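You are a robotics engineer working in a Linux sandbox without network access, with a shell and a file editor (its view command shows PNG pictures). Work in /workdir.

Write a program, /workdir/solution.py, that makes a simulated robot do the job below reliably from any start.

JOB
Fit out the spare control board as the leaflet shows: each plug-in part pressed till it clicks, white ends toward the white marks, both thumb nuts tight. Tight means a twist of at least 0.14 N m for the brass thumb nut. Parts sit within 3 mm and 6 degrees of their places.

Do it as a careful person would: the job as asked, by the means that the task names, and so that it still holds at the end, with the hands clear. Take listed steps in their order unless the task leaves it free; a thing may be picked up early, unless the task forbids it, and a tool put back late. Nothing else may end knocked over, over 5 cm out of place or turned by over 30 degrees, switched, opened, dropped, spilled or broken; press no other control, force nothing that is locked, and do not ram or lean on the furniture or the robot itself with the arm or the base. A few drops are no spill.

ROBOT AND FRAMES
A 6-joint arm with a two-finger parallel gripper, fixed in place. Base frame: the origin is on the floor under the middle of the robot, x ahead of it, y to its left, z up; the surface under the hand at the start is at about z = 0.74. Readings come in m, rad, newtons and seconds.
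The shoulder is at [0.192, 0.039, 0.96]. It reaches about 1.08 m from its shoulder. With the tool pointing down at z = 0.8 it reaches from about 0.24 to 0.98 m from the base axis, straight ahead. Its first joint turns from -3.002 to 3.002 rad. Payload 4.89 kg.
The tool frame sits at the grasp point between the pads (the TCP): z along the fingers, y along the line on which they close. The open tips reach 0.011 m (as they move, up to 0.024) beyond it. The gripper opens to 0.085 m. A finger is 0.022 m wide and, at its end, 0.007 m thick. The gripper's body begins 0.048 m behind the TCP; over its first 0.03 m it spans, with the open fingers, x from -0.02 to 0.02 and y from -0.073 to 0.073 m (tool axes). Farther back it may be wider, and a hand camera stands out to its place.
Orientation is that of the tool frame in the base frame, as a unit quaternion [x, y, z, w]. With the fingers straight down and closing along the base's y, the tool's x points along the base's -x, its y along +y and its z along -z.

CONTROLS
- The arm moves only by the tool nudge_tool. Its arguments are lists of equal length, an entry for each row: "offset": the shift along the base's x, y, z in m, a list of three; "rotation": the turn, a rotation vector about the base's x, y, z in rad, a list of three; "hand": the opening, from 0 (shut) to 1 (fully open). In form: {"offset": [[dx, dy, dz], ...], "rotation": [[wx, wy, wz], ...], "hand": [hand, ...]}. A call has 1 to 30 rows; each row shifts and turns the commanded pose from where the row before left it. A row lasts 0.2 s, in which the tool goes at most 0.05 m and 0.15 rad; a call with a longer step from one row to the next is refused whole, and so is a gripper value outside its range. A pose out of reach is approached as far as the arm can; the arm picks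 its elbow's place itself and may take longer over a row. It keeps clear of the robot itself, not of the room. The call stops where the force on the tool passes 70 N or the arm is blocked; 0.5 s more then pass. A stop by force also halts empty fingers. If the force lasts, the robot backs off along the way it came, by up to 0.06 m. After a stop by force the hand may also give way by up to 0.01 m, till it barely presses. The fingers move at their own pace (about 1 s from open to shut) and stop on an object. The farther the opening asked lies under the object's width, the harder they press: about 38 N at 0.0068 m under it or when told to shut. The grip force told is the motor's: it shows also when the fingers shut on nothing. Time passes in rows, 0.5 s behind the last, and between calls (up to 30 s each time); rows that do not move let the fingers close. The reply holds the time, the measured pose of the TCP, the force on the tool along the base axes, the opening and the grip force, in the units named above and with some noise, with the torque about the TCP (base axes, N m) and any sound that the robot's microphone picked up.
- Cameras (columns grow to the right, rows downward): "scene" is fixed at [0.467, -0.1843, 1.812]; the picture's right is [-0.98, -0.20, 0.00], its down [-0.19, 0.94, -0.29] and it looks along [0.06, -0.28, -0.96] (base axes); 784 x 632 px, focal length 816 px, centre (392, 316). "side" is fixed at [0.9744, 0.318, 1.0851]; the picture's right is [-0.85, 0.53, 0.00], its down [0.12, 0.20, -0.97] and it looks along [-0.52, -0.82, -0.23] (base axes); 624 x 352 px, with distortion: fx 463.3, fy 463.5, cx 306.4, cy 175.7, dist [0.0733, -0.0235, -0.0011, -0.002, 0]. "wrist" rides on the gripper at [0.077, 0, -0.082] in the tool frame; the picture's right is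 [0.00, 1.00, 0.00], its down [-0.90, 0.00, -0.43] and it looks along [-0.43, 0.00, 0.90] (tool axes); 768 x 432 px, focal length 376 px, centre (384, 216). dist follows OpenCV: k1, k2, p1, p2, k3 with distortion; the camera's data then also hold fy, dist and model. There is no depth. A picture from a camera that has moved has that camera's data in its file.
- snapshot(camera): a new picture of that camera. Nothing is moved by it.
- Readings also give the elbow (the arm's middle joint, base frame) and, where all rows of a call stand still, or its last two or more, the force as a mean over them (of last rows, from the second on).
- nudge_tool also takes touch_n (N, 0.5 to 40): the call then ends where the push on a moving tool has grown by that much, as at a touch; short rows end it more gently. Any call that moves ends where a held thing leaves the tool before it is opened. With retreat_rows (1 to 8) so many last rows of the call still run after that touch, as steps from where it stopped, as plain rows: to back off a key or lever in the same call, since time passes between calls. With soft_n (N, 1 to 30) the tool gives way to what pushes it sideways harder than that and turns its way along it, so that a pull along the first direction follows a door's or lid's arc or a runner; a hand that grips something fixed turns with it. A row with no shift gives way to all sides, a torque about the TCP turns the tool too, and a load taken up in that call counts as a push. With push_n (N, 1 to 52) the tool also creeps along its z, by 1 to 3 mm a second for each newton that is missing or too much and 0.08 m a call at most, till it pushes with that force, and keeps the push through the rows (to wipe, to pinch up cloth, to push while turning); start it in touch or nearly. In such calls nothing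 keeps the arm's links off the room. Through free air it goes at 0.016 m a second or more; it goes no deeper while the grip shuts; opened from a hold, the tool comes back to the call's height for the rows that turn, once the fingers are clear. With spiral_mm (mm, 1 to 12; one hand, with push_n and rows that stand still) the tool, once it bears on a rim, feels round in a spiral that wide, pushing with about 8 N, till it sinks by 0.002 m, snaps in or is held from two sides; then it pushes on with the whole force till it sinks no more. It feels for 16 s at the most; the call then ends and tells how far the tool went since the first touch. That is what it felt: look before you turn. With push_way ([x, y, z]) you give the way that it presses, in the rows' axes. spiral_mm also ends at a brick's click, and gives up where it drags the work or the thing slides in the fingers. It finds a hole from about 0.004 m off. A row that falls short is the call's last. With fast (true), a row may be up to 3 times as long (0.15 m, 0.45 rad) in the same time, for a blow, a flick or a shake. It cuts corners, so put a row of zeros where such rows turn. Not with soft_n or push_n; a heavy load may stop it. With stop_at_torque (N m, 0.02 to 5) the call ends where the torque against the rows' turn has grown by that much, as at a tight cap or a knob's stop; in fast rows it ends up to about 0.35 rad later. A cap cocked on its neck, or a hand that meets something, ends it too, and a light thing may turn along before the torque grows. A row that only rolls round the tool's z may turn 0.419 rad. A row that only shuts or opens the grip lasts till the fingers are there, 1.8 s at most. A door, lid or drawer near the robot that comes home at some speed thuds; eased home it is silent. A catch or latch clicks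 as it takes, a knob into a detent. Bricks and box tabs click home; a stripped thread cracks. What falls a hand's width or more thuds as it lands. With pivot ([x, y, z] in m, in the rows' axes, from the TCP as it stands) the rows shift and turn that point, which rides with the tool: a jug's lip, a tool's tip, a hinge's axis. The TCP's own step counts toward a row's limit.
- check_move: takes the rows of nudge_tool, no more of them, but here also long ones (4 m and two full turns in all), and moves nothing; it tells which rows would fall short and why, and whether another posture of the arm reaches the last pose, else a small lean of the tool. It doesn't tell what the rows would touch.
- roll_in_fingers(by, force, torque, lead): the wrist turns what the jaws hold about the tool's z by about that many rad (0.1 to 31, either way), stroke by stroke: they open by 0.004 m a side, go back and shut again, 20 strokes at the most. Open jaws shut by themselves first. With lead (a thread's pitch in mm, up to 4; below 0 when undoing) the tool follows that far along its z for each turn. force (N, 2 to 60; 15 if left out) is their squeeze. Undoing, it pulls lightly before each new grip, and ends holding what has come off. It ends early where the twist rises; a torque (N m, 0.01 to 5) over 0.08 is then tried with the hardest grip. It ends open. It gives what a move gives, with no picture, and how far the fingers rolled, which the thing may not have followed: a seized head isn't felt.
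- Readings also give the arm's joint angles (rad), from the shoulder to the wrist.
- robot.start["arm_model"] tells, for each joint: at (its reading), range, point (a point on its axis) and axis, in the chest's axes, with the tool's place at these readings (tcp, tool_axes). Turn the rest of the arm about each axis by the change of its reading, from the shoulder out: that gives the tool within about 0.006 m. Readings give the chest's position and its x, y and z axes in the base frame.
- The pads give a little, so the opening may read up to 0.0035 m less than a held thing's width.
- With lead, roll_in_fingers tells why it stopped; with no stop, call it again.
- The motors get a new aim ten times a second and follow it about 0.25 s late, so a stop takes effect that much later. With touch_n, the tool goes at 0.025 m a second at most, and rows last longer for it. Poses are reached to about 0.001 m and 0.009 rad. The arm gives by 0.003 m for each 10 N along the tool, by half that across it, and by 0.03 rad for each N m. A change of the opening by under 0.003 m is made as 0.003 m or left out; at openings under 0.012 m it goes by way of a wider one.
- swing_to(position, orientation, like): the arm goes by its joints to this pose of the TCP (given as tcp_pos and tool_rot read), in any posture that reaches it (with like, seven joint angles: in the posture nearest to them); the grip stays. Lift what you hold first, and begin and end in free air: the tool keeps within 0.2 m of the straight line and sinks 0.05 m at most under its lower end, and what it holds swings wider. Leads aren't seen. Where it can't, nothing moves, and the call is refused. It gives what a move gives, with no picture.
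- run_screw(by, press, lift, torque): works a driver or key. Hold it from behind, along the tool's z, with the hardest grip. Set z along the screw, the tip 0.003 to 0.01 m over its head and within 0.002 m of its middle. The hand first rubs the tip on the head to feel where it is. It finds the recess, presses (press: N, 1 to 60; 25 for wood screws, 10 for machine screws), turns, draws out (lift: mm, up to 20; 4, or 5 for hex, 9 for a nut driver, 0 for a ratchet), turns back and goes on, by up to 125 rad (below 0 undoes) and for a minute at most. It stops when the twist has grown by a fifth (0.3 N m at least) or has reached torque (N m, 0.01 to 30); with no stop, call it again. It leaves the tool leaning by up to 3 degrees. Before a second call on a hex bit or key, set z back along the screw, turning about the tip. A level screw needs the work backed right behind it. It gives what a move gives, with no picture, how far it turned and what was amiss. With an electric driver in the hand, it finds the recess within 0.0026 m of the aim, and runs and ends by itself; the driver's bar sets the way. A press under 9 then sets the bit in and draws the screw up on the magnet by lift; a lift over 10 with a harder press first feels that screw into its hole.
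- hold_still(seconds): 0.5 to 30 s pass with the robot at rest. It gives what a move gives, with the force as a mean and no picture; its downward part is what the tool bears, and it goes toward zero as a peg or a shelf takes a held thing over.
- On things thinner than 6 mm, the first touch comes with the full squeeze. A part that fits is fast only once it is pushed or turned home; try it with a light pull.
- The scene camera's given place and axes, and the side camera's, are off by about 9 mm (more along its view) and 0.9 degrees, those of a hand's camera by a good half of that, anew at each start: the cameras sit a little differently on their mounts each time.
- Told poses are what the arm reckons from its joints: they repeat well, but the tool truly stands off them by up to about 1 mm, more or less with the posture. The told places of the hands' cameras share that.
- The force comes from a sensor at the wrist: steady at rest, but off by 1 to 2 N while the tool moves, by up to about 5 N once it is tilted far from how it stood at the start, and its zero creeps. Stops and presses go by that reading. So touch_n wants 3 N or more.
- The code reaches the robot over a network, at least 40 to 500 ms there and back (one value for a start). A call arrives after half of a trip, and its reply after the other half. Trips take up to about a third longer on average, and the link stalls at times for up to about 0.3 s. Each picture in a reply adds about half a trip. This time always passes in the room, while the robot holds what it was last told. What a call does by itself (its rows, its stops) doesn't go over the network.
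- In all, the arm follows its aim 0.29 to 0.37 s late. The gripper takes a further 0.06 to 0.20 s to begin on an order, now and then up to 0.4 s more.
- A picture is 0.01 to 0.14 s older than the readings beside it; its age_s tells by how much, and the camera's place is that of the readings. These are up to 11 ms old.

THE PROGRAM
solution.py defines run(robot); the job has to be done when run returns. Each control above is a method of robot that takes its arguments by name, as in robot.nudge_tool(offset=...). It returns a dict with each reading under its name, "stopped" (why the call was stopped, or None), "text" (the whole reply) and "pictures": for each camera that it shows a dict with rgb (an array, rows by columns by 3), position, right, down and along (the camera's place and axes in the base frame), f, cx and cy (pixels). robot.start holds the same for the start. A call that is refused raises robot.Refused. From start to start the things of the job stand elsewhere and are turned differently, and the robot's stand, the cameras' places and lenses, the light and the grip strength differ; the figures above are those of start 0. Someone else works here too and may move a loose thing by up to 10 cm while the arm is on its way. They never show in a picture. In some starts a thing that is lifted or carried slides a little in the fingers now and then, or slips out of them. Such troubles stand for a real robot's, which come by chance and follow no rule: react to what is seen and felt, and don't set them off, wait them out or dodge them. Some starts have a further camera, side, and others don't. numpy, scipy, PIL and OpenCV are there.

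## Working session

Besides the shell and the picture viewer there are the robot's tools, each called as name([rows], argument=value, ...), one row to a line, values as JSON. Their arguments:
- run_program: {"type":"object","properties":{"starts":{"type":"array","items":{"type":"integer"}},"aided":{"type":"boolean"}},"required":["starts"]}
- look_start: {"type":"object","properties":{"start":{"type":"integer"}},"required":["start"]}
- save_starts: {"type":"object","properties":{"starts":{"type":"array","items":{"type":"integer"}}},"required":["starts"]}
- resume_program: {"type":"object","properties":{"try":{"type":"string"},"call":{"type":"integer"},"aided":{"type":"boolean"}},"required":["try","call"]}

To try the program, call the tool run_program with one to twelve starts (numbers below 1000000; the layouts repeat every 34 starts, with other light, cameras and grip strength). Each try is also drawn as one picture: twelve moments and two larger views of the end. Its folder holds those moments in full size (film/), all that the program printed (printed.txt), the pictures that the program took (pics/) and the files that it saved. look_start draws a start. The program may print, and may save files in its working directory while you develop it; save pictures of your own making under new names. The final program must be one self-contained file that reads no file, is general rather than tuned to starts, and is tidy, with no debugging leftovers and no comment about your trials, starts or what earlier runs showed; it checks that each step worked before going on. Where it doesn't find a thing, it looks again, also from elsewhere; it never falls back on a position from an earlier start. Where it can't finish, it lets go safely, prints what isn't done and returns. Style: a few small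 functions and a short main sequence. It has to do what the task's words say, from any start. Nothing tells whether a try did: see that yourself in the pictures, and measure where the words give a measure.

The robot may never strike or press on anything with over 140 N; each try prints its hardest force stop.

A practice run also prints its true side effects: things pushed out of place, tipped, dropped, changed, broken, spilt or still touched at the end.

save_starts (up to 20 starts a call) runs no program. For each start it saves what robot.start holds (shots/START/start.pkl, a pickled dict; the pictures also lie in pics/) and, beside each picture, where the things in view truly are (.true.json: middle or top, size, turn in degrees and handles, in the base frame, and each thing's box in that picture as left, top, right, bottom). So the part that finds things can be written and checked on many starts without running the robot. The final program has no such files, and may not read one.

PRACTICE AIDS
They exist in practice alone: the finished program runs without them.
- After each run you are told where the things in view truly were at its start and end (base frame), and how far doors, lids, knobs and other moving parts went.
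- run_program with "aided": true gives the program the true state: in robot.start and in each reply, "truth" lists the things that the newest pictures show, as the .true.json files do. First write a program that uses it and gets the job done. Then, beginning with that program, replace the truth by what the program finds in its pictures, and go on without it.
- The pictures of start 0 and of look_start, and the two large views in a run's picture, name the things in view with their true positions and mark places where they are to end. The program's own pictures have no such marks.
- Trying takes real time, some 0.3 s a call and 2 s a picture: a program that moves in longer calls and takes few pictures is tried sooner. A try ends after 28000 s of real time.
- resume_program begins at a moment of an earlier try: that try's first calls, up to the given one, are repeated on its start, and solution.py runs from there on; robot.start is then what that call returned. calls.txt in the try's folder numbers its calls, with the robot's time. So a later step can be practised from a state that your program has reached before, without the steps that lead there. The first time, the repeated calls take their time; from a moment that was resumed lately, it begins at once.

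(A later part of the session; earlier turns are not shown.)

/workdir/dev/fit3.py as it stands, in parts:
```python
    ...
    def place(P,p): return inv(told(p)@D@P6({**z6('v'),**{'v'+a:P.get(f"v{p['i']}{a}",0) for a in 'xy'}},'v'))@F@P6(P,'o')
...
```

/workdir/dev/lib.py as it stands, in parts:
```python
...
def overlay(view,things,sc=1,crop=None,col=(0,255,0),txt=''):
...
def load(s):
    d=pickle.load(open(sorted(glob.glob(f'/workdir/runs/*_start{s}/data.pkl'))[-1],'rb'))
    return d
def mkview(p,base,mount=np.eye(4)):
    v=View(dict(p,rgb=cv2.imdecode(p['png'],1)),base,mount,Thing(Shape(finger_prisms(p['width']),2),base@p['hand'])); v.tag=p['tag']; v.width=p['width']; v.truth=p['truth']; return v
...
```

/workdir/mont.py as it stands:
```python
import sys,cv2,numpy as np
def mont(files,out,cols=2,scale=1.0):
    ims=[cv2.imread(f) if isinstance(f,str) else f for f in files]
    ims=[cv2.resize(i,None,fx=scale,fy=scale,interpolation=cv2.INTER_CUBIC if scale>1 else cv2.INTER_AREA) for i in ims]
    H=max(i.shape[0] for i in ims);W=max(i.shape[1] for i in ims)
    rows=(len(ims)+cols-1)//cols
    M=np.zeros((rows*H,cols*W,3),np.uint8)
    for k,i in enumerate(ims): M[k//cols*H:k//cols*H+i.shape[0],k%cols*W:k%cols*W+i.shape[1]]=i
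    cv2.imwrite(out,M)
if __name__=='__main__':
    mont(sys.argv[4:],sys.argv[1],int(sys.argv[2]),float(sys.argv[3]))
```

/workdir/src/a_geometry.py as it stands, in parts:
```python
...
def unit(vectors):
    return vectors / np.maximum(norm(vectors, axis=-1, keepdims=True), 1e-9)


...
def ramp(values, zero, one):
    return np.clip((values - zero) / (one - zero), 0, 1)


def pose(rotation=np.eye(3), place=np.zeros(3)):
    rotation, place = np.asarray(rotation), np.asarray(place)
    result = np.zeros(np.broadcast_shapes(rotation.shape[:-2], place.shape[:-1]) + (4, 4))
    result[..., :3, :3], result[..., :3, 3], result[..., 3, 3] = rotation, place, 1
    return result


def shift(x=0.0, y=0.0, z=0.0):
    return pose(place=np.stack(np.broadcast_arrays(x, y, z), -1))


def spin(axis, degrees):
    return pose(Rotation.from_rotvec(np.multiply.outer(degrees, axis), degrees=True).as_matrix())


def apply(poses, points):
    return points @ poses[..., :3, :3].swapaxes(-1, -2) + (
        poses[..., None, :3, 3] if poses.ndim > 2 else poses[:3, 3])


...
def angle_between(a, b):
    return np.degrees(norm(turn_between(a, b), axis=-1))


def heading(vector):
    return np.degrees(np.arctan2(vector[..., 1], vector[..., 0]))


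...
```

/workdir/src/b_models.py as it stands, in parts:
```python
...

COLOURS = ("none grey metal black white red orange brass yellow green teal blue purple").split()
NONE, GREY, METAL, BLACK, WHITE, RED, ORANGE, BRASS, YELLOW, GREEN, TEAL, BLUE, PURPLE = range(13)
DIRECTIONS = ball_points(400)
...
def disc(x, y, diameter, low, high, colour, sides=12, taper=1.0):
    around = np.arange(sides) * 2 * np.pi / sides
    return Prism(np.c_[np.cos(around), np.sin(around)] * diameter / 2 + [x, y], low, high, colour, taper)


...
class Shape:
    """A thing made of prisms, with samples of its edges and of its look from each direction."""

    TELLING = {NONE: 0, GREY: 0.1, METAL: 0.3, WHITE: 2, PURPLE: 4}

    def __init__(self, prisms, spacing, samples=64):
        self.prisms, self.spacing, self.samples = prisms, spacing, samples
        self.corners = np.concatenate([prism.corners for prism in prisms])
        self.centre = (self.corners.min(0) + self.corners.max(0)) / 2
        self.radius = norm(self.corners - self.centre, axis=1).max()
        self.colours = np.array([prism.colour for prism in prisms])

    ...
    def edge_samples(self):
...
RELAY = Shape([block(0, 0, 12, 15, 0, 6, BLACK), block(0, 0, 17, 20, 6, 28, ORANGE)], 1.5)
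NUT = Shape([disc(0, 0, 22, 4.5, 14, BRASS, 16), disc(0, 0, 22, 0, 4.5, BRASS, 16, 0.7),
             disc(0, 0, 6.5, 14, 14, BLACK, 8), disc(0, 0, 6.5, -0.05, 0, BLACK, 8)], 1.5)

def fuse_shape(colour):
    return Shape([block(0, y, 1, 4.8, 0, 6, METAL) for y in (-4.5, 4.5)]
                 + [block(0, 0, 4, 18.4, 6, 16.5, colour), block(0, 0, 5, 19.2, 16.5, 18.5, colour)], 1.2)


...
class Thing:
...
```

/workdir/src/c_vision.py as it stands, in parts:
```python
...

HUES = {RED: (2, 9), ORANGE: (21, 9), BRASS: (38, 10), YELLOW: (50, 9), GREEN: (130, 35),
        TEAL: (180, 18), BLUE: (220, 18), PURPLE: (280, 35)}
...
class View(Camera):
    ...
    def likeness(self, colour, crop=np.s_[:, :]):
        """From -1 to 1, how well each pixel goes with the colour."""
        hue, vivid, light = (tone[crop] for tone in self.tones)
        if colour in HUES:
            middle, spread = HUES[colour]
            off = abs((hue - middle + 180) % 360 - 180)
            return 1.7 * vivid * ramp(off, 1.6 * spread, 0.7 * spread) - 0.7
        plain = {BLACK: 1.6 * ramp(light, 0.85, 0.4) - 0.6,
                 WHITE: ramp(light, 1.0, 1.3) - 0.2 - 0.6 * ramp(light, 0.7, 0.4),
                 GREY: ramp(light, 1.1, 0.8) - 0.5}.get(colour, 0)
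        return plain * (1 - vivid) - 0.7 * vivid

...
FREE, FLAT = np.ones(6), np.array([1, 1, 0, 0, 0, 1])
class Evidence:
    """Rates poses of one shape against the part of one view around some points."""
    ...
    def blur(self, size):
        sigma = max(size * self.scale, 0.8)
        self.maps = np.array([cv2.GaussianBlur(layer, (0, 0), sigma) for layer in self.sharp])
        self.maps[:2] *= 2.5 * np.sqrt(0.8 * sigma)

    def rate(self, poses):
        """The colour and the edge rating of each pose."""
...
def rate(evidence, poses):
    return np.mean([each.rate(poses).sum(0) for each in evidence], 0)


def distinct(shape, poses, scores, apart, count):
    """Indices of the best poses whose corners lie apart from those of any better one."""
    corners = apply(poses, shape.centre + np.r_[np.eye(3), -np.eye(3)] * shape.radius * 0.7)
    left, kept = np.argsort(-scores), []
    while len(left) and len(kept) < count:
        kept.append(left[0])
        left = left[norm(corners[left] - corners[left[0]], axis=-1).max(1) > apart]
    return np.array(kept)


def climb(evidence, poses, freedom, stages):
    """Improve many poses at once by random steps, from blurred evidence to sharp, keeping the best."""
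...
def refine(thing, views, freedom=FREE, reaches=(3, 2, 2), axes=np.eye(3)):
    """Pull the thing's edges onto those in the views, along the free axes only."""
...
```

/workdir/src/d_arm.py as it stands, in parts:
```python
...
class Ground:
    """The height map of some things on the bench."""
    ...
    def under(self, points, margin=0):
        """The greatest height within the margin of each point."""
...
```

```bash
cd /workdir; sed -i 's/BRASS: (38, 10), YELLOW: (50, 9)/BRASS: (40, 6), YELLOW: (50, 6)/' src/c_vision.py
cat > src/f_parts.py <<'E'


# ---------------------------------------------------------------- the small parts

class Kind:
    """A kind of part. Its rests are the ways it lies on a table; its faces are where it can be gripped,
    each as the axis that the jaws close along, their opening, and the corners of the face."""

    def __init__(self, name, shape, colours, seats, rests, faces, turns=1):
        self.name, self.shape, self.colours, self.faces = name, shape, colours, faces
        self.seats = [shift(*seat) for seat in seats]
        self.rests = np.array([grounded(shape, rest) for rest in rests])
        self.alike = spin(Z, np.arange(turns) * 360 / turns)


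def grounded(shape, poses, level=0.0):
    """The poses raised or lowered till the shape stands on that level."""
    return shift(z=level - apply(poses, shape.corners)[..., 2].min(-1)) @ poses


DRIVERS = Kind("stepper driver", DRIVER, [PURPLE, BLACK], [(x, BACK_ROW, SEAT) for x in DRIVER_X],
               spin(Y, [0, 96, -96, 180]),
               [(X, 16.6, (0, -11.3, 6), (0, 11.3, 12.7)), (Y, 22.7, (-8, 0, 6), (8, 0, 12.7))])
PROCESSORS = Kind("processor", PROCESSOR, [BLUE, BLACK], [(PROCESSOR_X, FRONT_ROW, SEAT)],
                  spin(Y, [0, 66, -66, 180]),
                  [(X, 20.8, (0, -24, 6), (0, 24, 12.8)), (Y, 48.6, (-10, 0, 6), (10, 0, 12.8))])
RELAYS = Kind("relay", RELAY, [ORANGE], [(x, FRONT_ROW, SEAT) for x in RELAY_X],
              [*spin(Y, [0, 90, 180]), spin(X, 90)],
              [(X, 17, (0, -10, 6), (0, 10, 28)), (Y, 20, (-8.5, 0, 6), (8.5, 0, 28))], 2)
FUSES = [Kind(f"{COLOURS[colour]} fuse", fuse_shape(colour), [colour], [(x, FRONT_ROW, SEAT)], spin(Y, [87]),
              [(Y, 19.2, (-2.3, 0, 6), (2.3, 0, 18.5)), (X, 5, (0, -9, 6), (0, 9, 18.5))], 2)
         for colour, x in FUSE_X.items()]
NUTS = Kind("thumb nut", NUT, [BRASS], [(x, BACK_ROW, 56) for x in POST_X], spin(Y, [0, 90, 180]),
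            [(Y, 21.7, (-4, 0, 4.5), (4, 0, 14))], 16)
KINDS = [DRIVERS, PROCESSORS, RELAYS, *FUSES, NUTS]


def centred(shape, poses, places):
    return pose(poses[..., :3, :3], places - poses[..., :3, :3] @ shape.centre)


def fit_part(kind, views, spot, backdrop):
    """The pose of a part near the spot that suits the views best, and how well it does."""
    shape = kind.shape
    resting = (spin(Z, np.arange(0, 360, 10))[:, None] @ kind.rests).reshape(-1, 4, 4)
    turns = np.r_[resting, resting, pose(Rotation.random(500, RANDOM).as_matrix())]
    seeds = centred(shape, turns, spot + RANDOM.normal(0, 2, (len(turns), 3)))
    evidence = [Evidence(shape, view, spot + 12 * DIRECTIONS, backdrop) for view in views]
    poses, _ = climb(evidence, seeds, FREE, [(3, 5, 200), (2, 8, 60), (1.2, 12, 16), (0.6, 14, 5)])
    fits = [Thing(shape, each) for each in poses]
    support = [refine(fit, views) for fit in fits]
    for each in evidence:
        each.blur(0)
    ratings = np.mean([each.rate(np.array([fit.pose for fit in fits])) for each in evidence], 0)
    return fits, ratings, support
E
cd dev; cat >> lib.py <<'E'
KN={'step':DRIVERS,'proc':PROCESSORS,'oran':RELAYS,'red ':FUSES[0],'blue':FUSES[1],'yell':FUSES[2],'bras':NUTS}
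def cases():
    for s,n,c,tilt,yaw,P,base,mount,fx in pickle.load(open('/workdir/dev/parts.pkl','rb')):
        yield s,n,c,tilt,yaw,(lambda:[mkview(p,base,mount) for p in P]),[Thing(BOARD,np.eye(4)),Thing(MODULE_HOLDER,fx[1]),Thing(HOOD,fx[2]),Thing(HOOD_HOLDER,fx[3])]
def tilt_of(P): return np.degrees(np.arccos(np.clip(P[2,2],-1,1)))
E
cat > t9.py <<'E'
from lib import *
T={}
for i,(s,n,c,tilt,yaw,V,back) in enumerate(cases()):
    if len(sys.argv)>1 and n[:4] not in sys.argv[1].split(','): continue
    V=V(); t0=time.time(); k=KN[n[:4]]
    fits,R,S=fit_part(k,V,c+RANDOM.normal(0,2.5,3),back); o=np.argsort(-R.sum(0)); b=o[0]; f=fits[b]
    alt=[j for j in o if min(angle_between(fits[j].pose@k.alike,f.pose))>25]
    dy=(heading(f.pose[:3,2])-yaw+90)%180-90
    bad=abs(tilt_of(f.pose)-tilt)>5 or norm(f.centre-c)>2.5
    print(i,n[:4],s,'t%.1f'%(time.time()-t0),'tilt',tilt,round(tilt_of(f.pose)),'dc',(f.centre-c).round(1),'R',R[:,b],round(S[b],2),'alt',round(R.sum(0)[alt[0]],2) if alt else '-','BAD' if bad else '')
    T.setdefault(n[:4],[]).extend(overlay(v,[f],1.4,(c,90 if n[:4]!='proc' else 150),txt=str(i)) for v in V)
for k,l in T.items(): mont(l,f'../tmp/c_{k.strip()}.png',12 if k!='proc' else 6)
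E
OMP_NUM_THREADS=1 python3 t9.py step,proc
```

```text
0 proc 36 t0.9 tilt 0 2 dc [ 0.8  0.1 -0.2] R [0.93 1.9 ] 0.72 alt - 
3 step 36 t0.8 tilt 96 95 dc [-0.  -0.1  0.4] R [0.94 1.37] 0.81 alt - 
4 step 36 t0.3 tilt 118 118 dc [ 0.1 -0.7 -0.2] R [0.79 1.17] 0.73 alt - 
6 step 36 t0.4 tilt 96 96 dc [ 1.  -1.   0.4] R [0.67 1.41] 0.82 alt - 
7 step 37 t0.4 tilt 94 94 dc [-0.   0.6  0.6] R [0.75 1.42] 0.8 alt - 
12 step 37 t0.4 tilt 96 96 dc [-0.   0.6  0.4] R [0.77 1.28] 0.73 alt - 
14 proc 37 t0.4 tilt 0 2 dc [ 0.  -0.9 -0. ] R [0.91 1.72] 0.77 alt - 
15 proc 40 t0.4 tilt 0 1 dc [ 0.1 -0.2  0.2] R [0.89 2.02] 0.8 alt - 
16 step 40 t0.4 tilt 96 96 dc [-0.6  0.7  0.5] R [0.96 1.41] 0.83 alt - 
20 step 40 t0.4 tilt 114 113 dc [-0.3  0.5 -0.2] R [1.1  1.75] 0.78 alt - 
21 proc 42 t0.4 tilt 0 1 dc [-0.6  0.2 -0.2] R [0.78 1.99] 0.78 alt - 
22 step 42 t0.4 tilt 96 96 dc [0.1 0.6 0.2] R [1.02 1.45] 0.82 alt - 
27 step 42 t0.4 tilt 115 113 dc [-0.5  0.1 -0.2] R [1.12 1.27] 0.68 alt - 
29 step 44 t0.4 tilt 96 95 dc [-0.3 -1.   0.4] R [0.92 1.6 ] 0.86 alt - 
34 proc 44 t0.4 tilt 26 25 dc [-1.1 -0.2 -0.1] R [0.82 2.05] 0.81 alt - 
35 step 44 t0.3 tilt 96 95 dc [-0.5  0.2 -0.2] R [0.86 1.61] 0.89 alt - 
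37 proc 48 t0.4 tilt 0 1 dc [ 1.  -0.6 -1.7] R [0.87 1.78] 0.77 alt - 
38 step 48 t0.3 tilt 96 96 dc [ 0.3 -0.1 -0.4] R [1.01 1.47] 0.8 alt - 
45 step 50 t0.4 tilt 96 95 dc [-0.3 -0.6  0.7] R [0.81 1.36] 0.76 alt - 
48 proc 50 t0.4 tilt 63 62 dc [ 0.3  0.1 -0.2] R [0.36 1.85] 0.69 alt - 
49 step 50 t0.4 tilt 92 92 dc [ 0.1 -0.5  0.6] R [0.82 1.4 ] 0.7 alt - 
50 step 50 t0.4 tilt 82 83 dc [-0.4 -0.3 -0.2] R [0.93 1.38] 0.72 alt - 
51 step 53 t0.4 tilt 180 178 dc [ 0.5 -0.6 -0.5] R [0.62 1.56] 0.78 alt - 
52 proc 53 t0.4 tilt 0 1 dc [-0.2  0.3 -0.8] R [0.79 1.98] 0.75 alt - 
58 step 58 t0.3 tilt 0 1 dc [ 0.1  1.  -0.1] R [0.43 1.22] 0.74 alt - 
64 step 58 t0.3 tilt 96 92 dc [-0.5  0.5  0. ] R [0.78 1.32] 0.73 alt - 
66 step 61 t0.3 tilt 96 94 dc [ 1.1 -0.7 -0.3] R [0.93 1.35] 0.75 alt - 
67 proc 61 t0.3 tilt 180 179 dc [ 0.9 -0.7 -0.5] R [0.67 1.83] 0.65 alt 2.42 
72 step 61 t0.3 tilt 96 89 dc [ 0.7 -1.9 -3. ] R [0.94 1.06] 0.58 alt - BAD
73 step 61 t0.3 tilt 96 92 dc [ 1.3 -0.2 -1. ] R [0.91 1.34] 0.79 alt - 
75 proc 64 t0.4 tilt 0 3 dc [-0.1 -0.1 -0. ] R [0.78 1.98] 0.76 alt - 
77 step 64 t0.4 tilt 96 95 dc [ 0.6 -0.6  0.3] R [1.04 1.31] 0.77 alt - 
83 step 64 t0.4 tilt 110 110 dc [ 0.7 -0.3  0.3] R [1.15 1.38] 0.74 alt - 
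85 step 65 t0.4 tilt 96 96 dc [-0.3 -0.8  0.4] R [0.92 1.14] 0.66 alt - 
91 proc 65 t0.4 tilt 0 1 dc [-1.1 -0.7  0.3] R [0.83 1.96] 0.84 alt - 
92 step 65 t0.4 tilt 96 94 dc [-1.4 -1.1  0.6] R [0.97 1.47] 0.82 alt - 
93 step 65 t0.4 tilt 96 95 dc [-1.4 -0.6 -0. ] R [1.06 1.46] 0.79 alt - 
```

```bash
cd /workdir/dev; OMP_NUM_THREADS=1 python3 t9.py 'oran,red ,blue,yell,bras' | cut -c1-100
```

```text
1 bras 36 t0.8 tilt 0 4 dc [ 0.9  0.6 -0.7] R [1.63 1.01] 0.58 alt - 
2 blue 36 t0.7 tilt 87 88 dc [ 1.2 -0.1  0.8] R [1.14 1.29] 0.84 alt - 
5 oran 36 t0.6 tilt 90 87 dc [0.4 0.4 0.5] R [1.28 0.93] 0.77 alt - 
8 oran 37 t0.3 tilt 90 90 dc [-0.1  0.6  0.1] R [1.54 1.05] 0.8 alt - 
9 red  37 t0.7 tilt 87 88 dc [ 0.  -0.   0.4] R [1.22 1.03] 0.76 alt - 
10 bras 37 t0.3 tilt 0 1 dc [-0.  -0.2 -1.3] R [1.76 0.91] 0.67 alt - 
11 yell 37 t0.7 tilt 30 31 dc [-0.4 -0.2  0.1] R [0.58 1.02] 0.81 alt - 
13 oran 37 t0.3 tilt 90 91 dc [0.2 0.5 0.3] R [1.57 0.97] 0.7 alt - 
17 oran 40 t0.3 tilt 90 89 dc [0.6 0.1 0.1] R [1.45 0.95] 0.78 alt - 
18 bras 40 t0.3 tilt 0 174 dc [-0.   0.2  3.6] R [1.62 1.01] 0.51 alt 2.63 BAD
19 red  40 t0.3 tilt 87 86 dc [-0.4  0.   0.6] R [1.2  1.27] 0.89 alt - 
23 bras 42 t0.3 tilt 0 2 dc [-0.3 -0.2 -1. ] R [1.7  1.09] 0.72 alt - 
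24 blue 42 t0.3 tilt 87 85 dc [-0.3  0.4  0.4] R [1.18 1.43] 0.87 alt - 
25 oran 42 t0.3 tilt 90 86 dc [ 0.6  0.7 -0.4] R [1.29 0.78] 0.58 alt - 
26 red  42 t0.3 tilt 87 86 dc [ 0.8  0.1 -0.2] R [0.55 1.14] 0.82 alt - 
28 oran 42 t0.4 tilt 90 89 dc [0.2 0.4 0. ] R [1.55 0.99] 0.68 alt - 
30 oran 44 t0.3 tilt 90 90 dc [ 0.  -0.1 -0.1] R [1.58 1.05] 0.8 alt - 
31 red  44 t0.3 tilt 87 85 dc [-0.5  0.1  0.5] R [1.22 1.38] 0.88 alt - 
32 bras 44 t0.3 tilt 0 3 dc [-0.8 -0.2 -1.6] R [1.86 1.14] 0.76 alt - 
33 yell 44 t0.3 tilt 87 84 dc [-0.6 -0.7  0.2] R [1.25 1.64] 0.96 alt - 
36 bras 44 t0.3 tilt 0 3 dc [-0.4 -0.3 -0.8] R [1.66 1.05] 0.69 alt - 
39 oran 48 t0.3 tilt 90 88 dc [ 0.4 -1.4 -0.5] R [1.5  1.01] 0.73 alt - 
40 blue 48 t0.3 tilt 87 88 dc [ 1.1 -0.6 -0.1] R [1.15 1.34] 0.83 alt - 
41 bras 48 t0.3 tilt 0 0 dc [ 0.4 -0.2 -2. ] R [1.81 1.01] 0.66 alt - 
42 bras 48 t0.3 tilt 180 178 dc [ 0.8 -0.4 -0.2] R [1.55 1.85] 0.64 alt - 
43 yell 48 t0.3 tilt 121 122 dc [ 0.6 -0.3 -1.1] R [0.96 1.18] 0.88 alt - 
44 bras 50 t0.3 tilt 0 5 dc [ 0.2 -0.5 -0.4] R [1.71 0.88] 0.65 alt - 
46 oran 50 t0.3 tilt 90 91 dc [-0.4 -0.4 -0. ] R [1.54 1.04] 0.77 alt - 
47 red  50 t0.3 tilt 87 89 dc [ 0.3 -0.9  0.6] R [1.19 1.14] 0.88 alt - 
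53 oran 53 t0.3 tilt 90 88 dc [-0.3 -0.2 -0.4] R [1.39 0.86] 0.83 alt - 
54 red  53 t0.3 tilt 87 92 dc [ 0.3 -0.4 -0.7] R [1.2  1.07] 0.79 alt - BAD
55 bras 53 t0.3 tilt 0 3 dc [-0.3  0.  -1.3] R [1.6  0.91] 0.69 alt - 
56 bras 53 t0.3 tilt 65 164 dc [ 0.1 -0.2  1.3] R [1.45 1.13] 0.39 alt - BAD
57 blue 53 t0.3 tilt 87 88 dc [ 0.3 -0.6  0.1] R [1.19 1.15] 0.87 alt - 
59 oran 58 t0.3 tilt 90 92 dc [-0.5  0.7  0.2] R [1.62 1.07] 0.81 alt - 
60 yell 58 t0.3 tilt 87 87 dc [-0.5  0.   0.8] R [1.19 1.17] 0.91 alt - 
61 blue 58 t0.3 tilt 87 87 dc [-0.3  0.2  0.8] R [1.14 1.17] 0.78 alt - 
62 bras 58 t0.3 tilt 0 1 dc [ 0.2  0.3 -0.9] R [1.68 1.01] 0.81 alt - 
63 red  58 t0.3 tilt 87 94 dc [ 0.3 -0.7 -4.7] R [1.19 1.19] 0.9 alt - BAD
65 bras 58 t0.3 tilt 0 1 dc [-0.5  0.3 -0.6] R [1.7  1.14] 0.73 alt - 
68 red  61 t0.3 tilt 87 81 dc [ 0.9 -0.6 -0.3] R [1.21 0.87] 0.66 alt - BAD
69 bras 61 t0.3 tilt 0 3 dc [ 0.9 -0.5 -1.7] R [1.69 0.79] 0.49 alt 2.26 
70 bras 61 t0.3 tilt 0 178 dc [ 0.2 -0.6  3.1] R [2.08 1.05] 0.52 alt 2.89 BAD
71 yell 61 t0.3 tilt 87 89 dc [ 2. -0.  0.] R [1.16 1.51] 0.9 alt - 
74 oran 61 t0.3 tilt 90 90 dc [ 2.2  0.3 -3.1] R [1.38 0.82] 0.87 alt - BAD
76 oran 64 t0.4 tilt 90 89 dc [ 1.  -0.8  0.2] R [1.4  0.92] 0.7 alt - 
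78 bras 64 t0.4 tilt 0 0 dc [ 0.2 -0.7 -0.4] R [2.1 1.2] 0.83 alt - 
79 bras 64 t0.4 tilt 0 4 dc [ 0.2 -0.3 -0.4] R [1.97 1.22] 0.75 alt - 
80 yell 64 t0.3 tilt 87 88 dc [ 0.8 -0.7  0.3] R [1.25 1.51] 0.9 alt - 
81 blue 64 t0.3 tilt 0 2 dc [ 0.2 -1.   0.7] R [0.8  0.88] 0.73 alt - 
82 red  64 t0.3 tilt 87 89 dc [ 0.4 -1.1 -0.1] R [1.22 1.37] 0.81 alt - 
84 oran 64 t0.4 tilt 90 90 dc [ 0.2 -0.4 -0.1] R [1.49 1.1 ] 0.8 alt - 
86 oran 65 t0.4 tilt 90 88 dc [-0.5 -1.3 -0.8] R [1.53 0.84] 0.6 alt 2.02 
87 bras 65 t0.3 tilt 0 2 dc [-1.2 -0.6 -0.9] R [2.01 1.08] 0.68 alt - 
88 blue 65 t0.3 tilt 87 88 dc [-0.6 -0.2  0.8] R [1.21 0.99] 0.8 alt - 
89 bras 65 t0.3 tilt 0 4 dc [-0.6 -0.5 -0.8] R [1.16 1.  ] 0.67 alt - 
90 oran 65 t0.3 tilt 111 111 dc [-1.  -0.6 -0.3] R [1.42 1.03] 0.73 alt - 
```

```bash
cd /workdir/dev; cat > t10.py <<'E'
from lib import *
T=[]
for i,(s,n,c,tilt,yaw,V,back) in enumerate(cases()):
    if i not in (18,42,56,78,70,36): continue
    V=V(); 
    best=None
    for sg in (0,180):
        P=centred(NUT,spin(Z,yaw+sg)@spin(Y,tilt),c); t=Thing(NUT,P); q=refine(t,V,[1,1,0,0,0,1])
        if best is None or q>best[0]: best=q,t
    T+= [overlay(v,[best[1]],3,(c,84),txt=str(i)) for v in V]
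mont(T,'../tmp/a.png',6)
E
python3 t10.py
```

```text
(no output)
```

View /workdir/tmp/a.png

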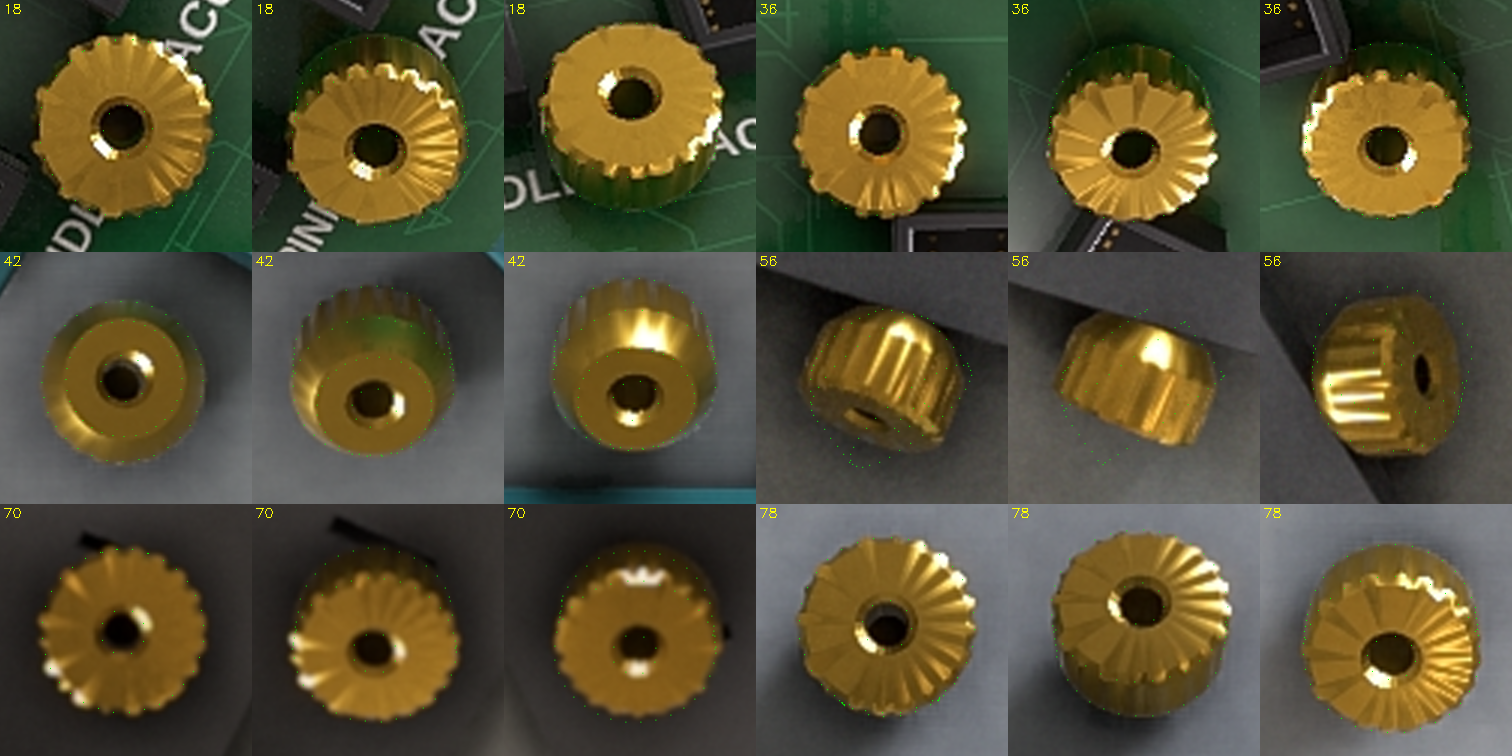

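```bash
cd /workdir; python3 - <<'E'
p='src/c_vision.py'; s=open(p).read()
s=s.replace("    corners = apply(poses, shape.centre + np.r_[np.eye(3), -np.eye(3)] * shape.radius * 0.7)\n","    axes = np.array([Z]) if shape is NUT else np.eye(3)\n    corners = apply(poses, shape.centre + np.r_[axes, -axes] * shape.radius * 0.7)\n")
open(p,'w').write(s)
p='src/f_parts.py'; s=open(p).read()
i=s.index('def fit_part')
s=s[:i]+'''def nearest_rest(kind, place):
    """The pose tipped onto the nearest of the kind's rests, and by how many degrees."""
    ups = (kind.rests[:, None] @ kind.alike)[..., 2, :3].reshape(-1, 3) @ place[:3, :3].T
    up = ups[ups[:, 2].argmax()]
    tipped = np.degrees(np.arccos(min(up[2], 1)))
    turn = spin(unit(np.cross(up, Z)), tipped)
    return centred(kind.shape, turn @ place, apply(place, kind.shape.centre)), tipped


def fit_part(kind, views, spot, backdrop, ground):
    """The pose of a part near the spot that suits the views and the ground best, and its ratings."""
    shape = kind.shape
    evidence = [Evidence(shape, view, spot + 12 * DIRECTIONS, backdrop) for view in views]

    def search(turns, freedom, count):
        seeds = centred(shape, turns, spot + RANDOM.normal(0, 3, (len(turns), 3)))
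        seeds = seeds if freedom is FREE else grounded(shape, seeds, ground.under(spot))
        stages = [(3, 4, 40 * count), (2, 7, 15 * count), (1.2, 9, 4 * count), (0.6, 10, count)]
        return [(Thing(shape, found), freedom) for found in climb(evidence, seeds, freedom, stages)[0]]

    fits = search(pose(Rotation.random(800, RANDOM).as_matrix()), FREE, 5)
    resting, _ = nearest_rest(kind, fits[0][0].pose)
    fits.append((Thing(shape, grounded(shape, resting, ground.under(fits[0][0].centre))), FLAT))
    for rest in kind.rests:
        fits += search(spin(Z, np.arange(0, 360, 3)) @ rest, FLAT, 1)
    support = [refine(fit, views, freedom) for fit, freedom in fits]
    poses = np.array([fit.pose for fit, _ in fits])
    for each in evidence:
        each.blur(0)
    colour, edges = np.mean([each.rate(poses) for each in evidence], 0)
    adrift = abs(ground.gap(apply(poses, shape.edge_samples[0]), 0))
    merit = colour + edges + [0.15 * (freedom is FLAT) for _, freedom in fits] - 0.3 * ramp(adrift, 1.2, 3)
    best = merit.argmax()
    return fits[best][0], fits[best][1] is FLAT, colour[best], edges[best], support[best], merit, poses
'''
open(p,'w').write(s)
E
cd dev; cat > t9.py <<'E'
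from lib import *
T={}; A=[]
for i,(s,n,c,tilt,yaw,V,back) in enumerate(cases()):
    if len(sys.argv)>1 and n[:4] not in sys.argv[1].split(','): continue
    V=V(); g=Ground(back); t0=time.time(); k=KN[n[:4]]
    f,flat,col,edg,sup,M,P=fit_part(k,V,c+RANDOM.normal(0,2.5,3),back,g)
    alt=[M[j] for j in np.argsort(-M) if min(angle_between(P[j]@k.alike,f.pose))>25]
    bad=abs(tilt_of(f.pose)-tilt)>3 or norm(f.centre-c)>2
    A.append((n[:4],col,edg,sup,time.time()-t0))
    if bad or not flat or M.max()-alt[0]<.3: print(i,n[:4],s,'flat' if flat else 'free','tilt',tilt,round(tilt_of(f.pose)),'dc',(f.centre-c).round(1),'R %.2f %.2f %.2f'%(col,edg,sup),'margin %.2f'%(M.max()-alt[0]),'BAD' if bad else '')
    T.setdefault(n[:4],[]).extend(overlay(v,[f],1.4,(c,90 if n[:4]!='proc' else 150),txt=str(i)) for v in V)
for k in T: print(k,np.min([a[1:] for a in A if a[0]==k],0),np.mean([a[1:] for a in A if a[0]==k],0))
for k,l in T.items(): mont(l,f'../tmp/c_{k.strip()}.png',12 if k!='proc' else 6)
E
OMP_NUM_THREADS=1 python3 t9.py
```

```text
Traceback (most recent call last):
  File "/workdir/dev/t9.py", line 10, in <module>
    if bad or not flat or M.max()-alt[0]<.3: print(i,n[:4],s,'flat' if flat else 'free','tilt',tilt,round(tilt_of(f.pose)),'dc',(f.centre-c).round(1),'R %.2f %.2f %.2f'%(col,edg,sup),'margin %.2f'%(M.max()-alt[0]),'BAD' if bad else '')
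                                                                                                                                                                                                              ~~~^^^
IndexError: list index out of range
```

```bash
cd /workdir/dev; sed -i 's/,f.pose))>25\]$/,f.pose))>25]+[0]/' t9.py; OMP_NUM_THREADS=1 python3 t9.py
```

```text
2 blue 36 free tilt 87 90 dc [ 1.2 -0.1  0.6] R 1.17 1.29 0.81 margin 2.46 BAD
4 step 36 free tilt 118 150 dc [-4.7 -2.6  3.7] R 0.62 0.83 0.41 margin 0.12 BAD
7 step 37 free tilt 94 94 dc [-0.   0.7  0.6] R 0.75 1.44 0.82 margin 1.01 
11 yell 37 free tilt 30 31 dc [-0.4 -0.2  0.1] R 0.58 1.02 0.81 margin 1.32 
14 proc 37 free tilt 0 2 dc [ 0.  -0.9  0. ] R 0.91 1.71 0.76 margin 1.91 
15 proc 40 free tilt 0 1 dc [ 0.3 -0.   0.1] R 0.90 2.01 0.66 margin 2.07 
18 bras 40 free tilt 0 1 dc [ 0.1  0.5 -1.1] R 1.44 1.15 0.73 margin 0.54 
20 step 40 free tilt 114 113 dc [-0.2  0.5 -0.1] R 1.10 1.69 0.85 margin 1.44 
26 red  42 free tilt 87 86 dc [ 0.7  0.2 -0.2] R 0.55 1.12 0.81 margin 0.82 
27 step 42 free tilt 115 114 dc [-0.3 -0.1  0.2] R 1.12 1.32 0.71 margin 1.21 
29 step 44 free tilt 96 95 dc [-0.3 -1.   0.4] R 0.92 1.62 0.83 margin 0.90 
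30 oran 44 free tilt 90 90 dc [ 0.  -0.1 -0.1] R 1.54 1.11 0.82 margin 0.67 
32 bras 44 flat tilt 0 0 dc [-0.5 -0.1 -0.1] R 1.92 0.98 0.57 margin 0.13 
34 proc 44 free tilt 26 26 dc [-0.8 -1.  -0.3] R 0.91 1.96 0.74 margin 1.30 
43 yell 48 free tilt 121 122 dc [ 0.6 -0.2 -1. ] R 0.95 1.19 0.87 margin 1.07 
48 proc 50 free tilt 63 62 dc [ 0.4  0.1 -0. ] R 0.36 1.85 0.80 margin 1.30 
49 step 50 flat tilt 92 96 dc [ 0.4 -0.1  0.7] R 0.82 1.23 0.62 margin 0.79 BAD
50 step 50 free tilt 82 83 dc [-0.4 -0.3 -0.2] R 0.94 1.36 0.71 margin 1.07 
55 bras 53 flat tilt 0 0 dc [-0.9  0.1  0. ] R 1.78 0.61 0.57 margin 0.26 
56 bras 53 free tilt 65 155 dc [ 0.1 -0.2  1.8] R 1.52 1.07 0.42 margin 0.07 BAD
58 step 58 free tilt 0 5 dc [ 0.1  1.1 -0.4] R 0.42 1.12 0.67 margin 0.57 BAD
64 step 58 free tilt 96 92 dc [-0.5  0.5 -0. ] R 0.78 1.36 0.78 margin 0.68 BAD
67 proc 61 flat tilt 180 180 dc [ 0.9 -0.7 -0.4] R 0.67 1.78 0.66 margin 0.22 
68 red  61 free tilt 87 81 dc [ 0.9 -0.6 -0.3] R 1.18 0.92 0.66 margin 2.10 BAD
71 yell 61 flat tilt 87 87 dc [ 2.  -0.1 -0.7] R 1.24 1.47 0.89 margin 2.86 BAD
72 step 61 free tilt 96 89 dc [ 0.7 -1.  -0.8] R 0.83 1.04 0.58 margin 0.73 BAD
73 step 61 free tilt 96 92 dc [ 1.3 -0.3 -1. ] R 0.91 1.37 0.79 margin 0.73 BAD
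81 blue 64 free tilt 0 2 dc [ 0.2 -1.   0.8] R 0.80 0.90 0.70 margin 0.30 
83 step 64 free tilt 110 110 dc [ 0.7 -0.3  0.3] R 1.15 1.39 0.74 margin 0.86 
87 bras 65 flat tilt 0 0 dc [-1.1 -0.7  0.8] R 1.86 0.74 0.47 margin 0.08 
90 oran 65 free tilt 111 111 dc [-0.8 -0.7 -0.3] R 1.46 0.87 0.80 margin 0.74 
proc [0.36 1.71 0.66 0.73] [0.79 1.88 0.73 0.86]
bras [1.38 0.61 0.42 0.49] [1.75 0.97 0.59 0.59]
blue [0.8  0.9  0.7  0.37] [1.12 1.13 0.78 0.48]
step [0.42 0.83 0.41 0.64] [0.88 1.34 0.74 0.75]
oran [1.19 0.64 0.47 0.59] [1.43 0.92 0.71 0.69]
red  [0.55 0.92 0.66 0.38] [1.13 1.17 0.79 0.45]
yell [0.58 1.02 0.81 0.38] [1.07 1.31 0.88 0.48]
```

```bash
cd /workdir/dev; cat > t10.py <<'E'
from lib import *
T=[]
for i,(s,n,c,tilt,yaw,V,back) in enumerate(cases()):
    if i not in (56,): continue
    V=V(); ev=[Evidence(NUT,v,c+12*DIRECTIONS,back) for v in V]
    P=centred(NUT,spin(Z,np.arange(0,360,15))@spin(Y,tilt),c)
    for b in (3,2,1.2,0):
        for e in ev: e.blur(b)
        print(b,rate(ev,P))
    P,sc=climb(ev,P,FREE,[(1.2,9,6),(0.6,10,3)]); print(sc,[tilt_of(p) for p in P])
    t=Thing(NUT,P[0]); print(refine(t,V),tilt_of(t.pose),t.centre-c,np.mean([e.rate(t.pose[None]) for e in ev],0).T)
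    T+= [overlay(v,[t],3,(c,84),txt=str(i)) for v in V]
    for e in ev: 
        T.append(cv2.resize(cv2.merge([np.uint8(np.clip(x,0,1)*255) for x in (e.sharp[e.layer[BLACK]],np.hypot(e.sharp[0],e.sharp[1]),e.sharp[e.layer[BRASS]])]),(252,252)))
mont(T,'../tmp/a.png',6)
E
python3 t10.py
```

```text
3 [1.29 1.37 1.33 1.31 1.52 1.55 1.47 1.32 1.15 1.19 1.2  1.25 1.25 1.22 1.11 1.29 1.42 1.56 1.62 1.82 1.68 1.49 1.4  1.27]
2 [1.49 1.56 1.5  1.47 1.68 1.68 1.63 1.46 1.32 1.44 1.52 1.65 1.66 1.56 1.38 1.53 1.61 1.73 1.77 2.   1.86 1.69 1.61 1.48]
1.2 [1.62 1.66 1.58 1.52 1.7  1.68 1.65 1.49 1.39 1.59 1.69 1.93 1.94 1.76 1.55 1.65 1.67 1.74 1.76 2.02 1.89 1.79 1.73 1.61]
0 [1.62 1.61 1.59 1.31 1.49 1.42 1.45 1.31 1.34 1.57 1.7  1.95 1.99 1.71 1.59 1.59 1.52 1.44 1.47 1.86 1.74 1.81 1.76 1.58]
[2.58 2.45 2.35] [np.float64(68.83442177098485), np.float64(16.646081856136377), np.float64(52.3345234683439)]
0.713075578212738 66.09575855686246 [ 0.59 -0.49 -0.34] [[1.59 0.96]]
```

View /workdir/tmp/a.png

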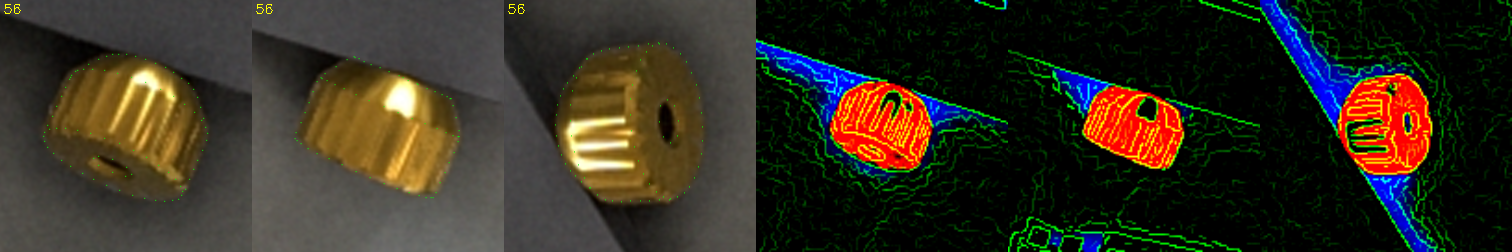

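```bash
cd /workdir; python3 - <<'E'
p='src/b_models.py'; s=open(p).read()
s=s.replace('("none grey metal black white red','("none grey metal hole black white red').replace("NONE, GREY, METAL, BLACK, WHITE, RED, ORANGE, BRASS, YELLOW, GREEN, TEAL, BLUE, PURPLE = range(13)","NONE, GREY, METAL, HOLE, BLACK, WHITE, RED, ORANGE, BRASS, YELLOW, GREEN, TEAL, BLUE, PURPLE = range(14)")
s=s.replace("WHITE: 2, PURPLE: 4}","WHITE: 2, PURPLE: 4, HOLE: 6}")
s=s.replace("disc(0, 0, 6.5, 14, 14, BLACK, 8), disc(0, 0, 6.5, -0.05, 0, BLACK, 8)]","disc(0, 0, 5.8, 13.5, 13.5, HOLE), disc(0, 0, 5.8, -0.05, 0, HOLE)]").replace("disc(0, 0, 22, 4.5, 14, BRASS, 16)","disc(0, 0, 22, 4.5, 13.5, BRASS, 16)")
open(p,'w').write(s)
p='src/c_vision.py'; s=open(p).read()
s=s.replace('''        plain = {BLACK''','''        if colour == HOLE:
            return 1.6 * ramp(light, 0.7, 0.35) - 0.6
        plain = {BLACK''')
open(p,'w').write(s)
p='src/f_parts.py'; s=open(p).read()
s=s.replace("fits = search(pose(Rotation.random(800, RANDOM).as_matrix()), FREE, 5)","fits = search(pose(Rotation.random(2000, RANDOM).as_matrix()), FREE, 8)")
s=s.replace("support = [refine(fit, views, freedom) for fit, freedom in fits]","support = [refine(fit, views, np.maximum(freedom, [1, 1, 1, 0, 0, 0])) for fit, freedom in fits]")
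s=s.replace("merit = colour + edges + [","merit = colour + edges + support + [")
open(p,'w').write(s)
E
cd dev; OMP_NUM_THREADS=1 python3 t9.py
```

```text
4 step 36 free tilt 118 118 dc [ 0.2 -0.6  0. ] R 0.77 1.10 0.73 margin 1.17 
5 oran 36 free tilt 90 87 dc [0.4 0.4 0.5] R 1.28 0.92 0.77 margin 0.41 BAD
7 step 37 free tilt 94 94 dc [-0.   0.7  0.6] R 0.76 1.42 0.80 margin 1.67 
11 yell 37 free tilt 30 31 dc [-0.4 -0.2  0.1] R 0.58 1.03 0.81 margin 1.85 
20 step 40 free tilt 114 113 dc [-0.3  0.5 -0.1] R 1.10 1.70 0.85 margin 1.71 
26 red  42 free tilt 87 86 dc [ 0.8  0.1 -0.2] R 0.55 1.14 0.83 margin 1.05 
27 step 42 free tilt 115 114 dc [-0.3 -0.   0.2] R 1.12 1.30 0.70 margin 1.44 
29 step 44 free tilt 96 95 dc [-0.3 -1.   0.4] R 0.92 1.62 0.86 margin 1.14 
34 proc 44 free tilt 26 25 dc [-1.1 -0.2  0. ] R 0.82 2.01 0.82 margin 1.77 
37 proc 48 flat tilt 0 0 dc [ 1.  -0.7 -1.7] R 0.86 1.82 0.77 margin 2.52 BAD
43 yell 48 free tilt 121 122 dc [ 0.6 -0.3 -1.1] R 0.96 1.19 0.89 margin 1.49 
48 proc 50 free tilt 63 62 dc [ 0.4  0.1 -0. ] R 0.36 1.85 0.81 margin 1.70 
49 step 50 free tilt 92 92 dc [ 0.1 -0.5  0.6] R 0.83 1.42 0.69 margin 1.05 
50 step 50 free tilt 82 83 dc [-0.4 -0.3 -0.2] R 0.94 1.36 0.72 margin 1.42 
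53 oran 53 free tilt 90 87 dc [-0.3 -0.3 -0.3] R 1.39 0.85 0.83 margin 1.16 
56 bras 53 free tilt 65 63 dc [ 0.6 -0.6 -0.1] R 1.74 0.77 0.75 margin 0.84 
58 step 58 free tilt 0 1 dc [ 0.1  1.  -0.1] R 0.43 1.19 0.74 margin 0.97 
67 proc 61 flat tilt 180 180 dc [ 0.9 -0.7 -0.5] R 0.67 1.79 0.66 margin 0.13 
68 red  61 free tilt 87 81 dc [ 0.9 -0.5 -0.2] R 1.18 0.89 0.66 margin 2.73 BAD
71 yell 61 flat tilt 87 87 dc [ 2.  -0.1 -0.4] R 1.24 1.47 0.89 margin 3.76 BAD
72 step 61 free tilt 96 90 dc [ 0.8 -0.9 -0.8] R 0.83 1.04 0.58 margin 0.88 BAD
74 oran 61 flat tilt 90 90 dc [ 2.   0.  -2.9] R 1.37 0.74 0.84 margin 0.22 BAD
81 blue 64 free tilt 0 2 dc [ 0.2 -1.   0.7] R 0.78 0.84 0.73 margin 0.69 
83 step 64 free tilt 110 110 dc [ 0.7 -0.4  0.3] R 1.15 1.41 0.76 margin 1.72 
90 oran 65 free tilt 111 111 dc [-1.  -0.6 -0.3] R 1.42 1.03 0.75 margin 1.40 
92 step 65 free tilt 96 94 dc [-1.4 -1.1  0.6] R 0.98 1.47 0.83 margin 0.92 
proc [0.36 1.75 0.66 0.96] [0.79 1.9  0.76 1.07]
bras [1.74 0.68 0.53 0.59] [2.2  0.94 0.7  0.68]
blue [0.78 0.84 0.73 0.56] [1.12 1.13 0.81 0.63]
step [0.43 1.04 0.58 0.85] [0.89 1.36 0.76 0.93]
oran [1.25 0.73 0.55 0.77] [1.45 0.94 0.74 0.84]
red  [0.55 0.89 0.66 0.54] [1.14 1.17 0.82 0.61]
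yell [0.58 1.03 0.81 0.54] [1.07 1.33 0.9  0.64]
```

```bash
cd /workdir/dev; cat h0.py h1.py | cut -c1-220; grep -h -i -m3 "snap" ../runs/00[5-9]*/printed.txt | cut -c1-400 | head -5
```

```text
import pickle, numpy as np
from kin import *
CAM=pose(np.array([[0,1,0],[-0.903,0,-0.4297],[-0.4297,0,0.903]]).T,[0.077,0,-0.0816])
class H:
    def __init__(s,robot):
        s.r=robot; s.k=Kinematics(robot.start); s.last=robot.start; s.T=s.meas(); s.h=1.0; s.shots=[]
    def meas(s): return pose(Rotation.from_quat(s.last['tool_rot']).as_matrix(),s.last['tcp_pos'])
    def ok(s,T):
        q=s.k.solve(T); return q[2]>0.15 and abs(q[5])<2.95
    def go(s,T,step=0.045,hand=None,rot=0.14,**kw):
        if hand is not None: s.h=hand
        w=Rotation.from_matrix(T[:3,:3]@s.T[:3,:3].T).as_rotvec()
        dq=s.k.solve(T)[5]-s.k.solve(s.T)[5]
        a=np.linalg.norm(w)
        if a>1.5 and dq*w[2]>0: w=w/a*(a-2*np.pi)
        d=T[:3,3]-s.T[:3,3]
        n=int(max(1,np.ceil(np.linalg.norm(d)/step),np.ceil(np.linalg.norm(w)/rot)))
        for i in range(0,n,30):
            m=min(30,n-i)
            s.last=s.r.nudge_tool(offset=[list(d/n)]*m,rotation=[list(w/n)]*m,hand=[s.h]*m,**kw)
        s.T=T.copy()
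        if s.last['stopped'] or 'out of reach' in s.last['text']:
            print('STOP',s.last['text']); s.T=s.meas()
        return s.last
    def snap(s,tag,cam='wrist',still=True):
        if still: s.last=s.r.hold_still(seconds=0.5)
        r=s.r.snapshot(camera=cam); p=dict(r['pictures'][cam]); p['tag']=tag; p['T']=s.meas(); p['cmd']=s.T.copy(); p['width']=s.last['gripper_width']; p['truth']=r.get('truth'); p['cam']=cam
        s.shots.append(p); pickle.dump(s.shots,open('shots.pkl','wb')); return p
    def look(s,tag,target,dist,yaw,pitch=25.4,down=0.0,zmin=0.80):
        R=hand_down(np.radians(yaw),np.radians(pitch))
        C=pose(R)@CAM
        T=pose(R,np.array(target)-dist*unit(C[:3,2]+down*C[:3,1])-C[:3,3])
        if not s.ok(T) or T[2,3]<zmin: print('skip',tag,yaw,T[:3,3],s.k.solve(T)); return
        if np.linalg.norm(T[:3,:3]-s.T[:3,:3])>0.3 or np.linalg.norm(T[:3,3]-s.T[:3,3])>0.06:
            for X in (s.T,T):
                U=X.copy(); U[2,3]=max(U[2,3],0.86); s.go(U)
        s.go(T); s.snap(tag)
from h0 import *
np.set_printoptions(precision=2,suppress=True,linewidth=160)
D4,F4=pickle.load(open('/workdir/dev/cal4.pkl','rb'))
def tip(w): return (-33+np.sqrt(57.5**2-(w*500-5.5)**2))/1000
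def shift(x=0,y=0,z=0): return pose(p=np.array([x,y,z])/1000)
def rot(a,deg): return pose(turn(np.eye(3)['xyz'.index(a)]*np.radians(deg)))
FLIP=pose(np.diag([-1.,1,-1]))
SKIP=('t:','tcp_pos','tool_rot','wrist_force','torque:','gripper_w','finger_f','joint','elbow','chest')
class G(H):
    def log(s,tag):
        r=s.last; e=(s.meas()-s.T)[:3,3]*1000
        print(tag.ljust(8),'t',r['t'],'p',np.array(r['tcp_pos'])*1000,'e',e,'F',r['wrist_force'],'M',r['torque'],'w',r['gripper_width'],r['finger_force'],[l for l in r['text'].split('\n') if not l.startswith(SKIP)] or ''
    def servo(s,T,n=2,**kw):
        s.go(T,**kw)
        for i in range(n):
            s.last=s.r.hold_still(seconds=0.5); e=T[:3,3]-s.meas()[:3,3]
            if np.linalg.norm(e)<0.0002: break
            U=s.T.copy(); U[:3,3]+=e; s.go(U)
    def rel(s,d,n=1,**kw):
        d=np.array(d)/1000
        s.last=s.r.nudge_tool(offset=[list(d/n)]*n,rotation=[[0,0,0]]*n,hand=[s.h]*n,**kw); s.T[:3,3]+=d
        if s.last['stopped'] or kw.get('push_n'): s.T=s.meas()
        return s.last
    def grip(s,w):
        s.h=w/85; s.rel([0,0,0],2)
    def over(s,T,z=0.86):
        for X in (s.T,T):
            U=X.copy(); U[2,3]=max(U[2,3],z); s.go(U)
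def grasp(c,yaw,pitch,w):
    R=hand_down(np.radians(yaw),np.radians(pitch)); return pose(R,np.array(c)/1000-R[:,2]*tip(w/1000))
def mk(x,z,p):
    x=unit(np.array(x,float)); z=unit(np.array(z,float)); x=unit(x-z*(x@z)); return pose(np.c_[x,np.cross(z,x),z],p)
def pick(h,T,w,touch=False,tag=''):
    print('q',h.k.solve(T)); h.grip(w); h.over(T,0.85); h.servo(shift(z=25)@T); h.snap(tag+'pre'); h.rel([0,0,-17],2)
    e=(T-h.meas())[:3,3]*1000
    if touch: h.rel([e[0],e[1],e[2]-3],10,touch_n=4); h.log('touch'); h.rel([0,0,0.8])
    else: h.rel(e,2)
    h.log('down'); print('  miss',(h.meas()-T)[:3,3]*1000); h.grip(0); h.log('grip'); h.rel([0,0,40],2); h.snap(tag+'hold'); h.log('lift')
def place(h,T,w):
    print('q',h.k.solve(T)); h.over(T,0.85); h.go(shift(z=10)@T); h.snap('preplace'); h.rel([0,0,-14],14,touch_n=3); h.log('placed'); print('  miss',(h.meas()-T)[:3,3]*1000); h.grip(w); h.rel([0,0,40],3); h.snap('placed'
def insert(h,T,w,off=(0,0),n=22,F=30):
    print('q',h.k.solve(T)); h.over(T,0.86); h.servo(shift(z=14)@T); h.snap('hover'); h.rel([0,0,-5],2)
    for z in (6,3,1.5):
        e=(T-h.meas())[:3,3]*1000; h.rel([e[0]+off[0],e[1]+off[1],e[2]+z],2); print('  miss',(h.meas()-T)[:3,3]*1000)
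    f0=np.array(h.last['wrist_force'])
    for i in range(n):
        h.rel([0,0,-1.5]); f=np.array(h.last['wrist_force'])-f0; print('   in',(h.meas()-T)[:3,3]*1000,f,'snap' if 'heard' in h.last['text'] else '')
        if f[2]>F or 'heard' in h.last['text']: break
    h.snap('in'); h.grip(w); h.log('open'); h.rel([0,0,40],3); h.snap('done')
in       t 132.1 p [573.7 420.4 785.8] e [ 0.2  -0.32  5.71] F [-0.8, -3.0, 12.1] M [-0.14, -0.02, 0.0] w 0.0208 38.3 ['heard: snap']
   in [-0.99  0.48 -6.67] [-6.8 -0.8 13.9] snap
   in [ 0.07 -0.46 -6.71] [-1.3  0.6 12.3] snap
```

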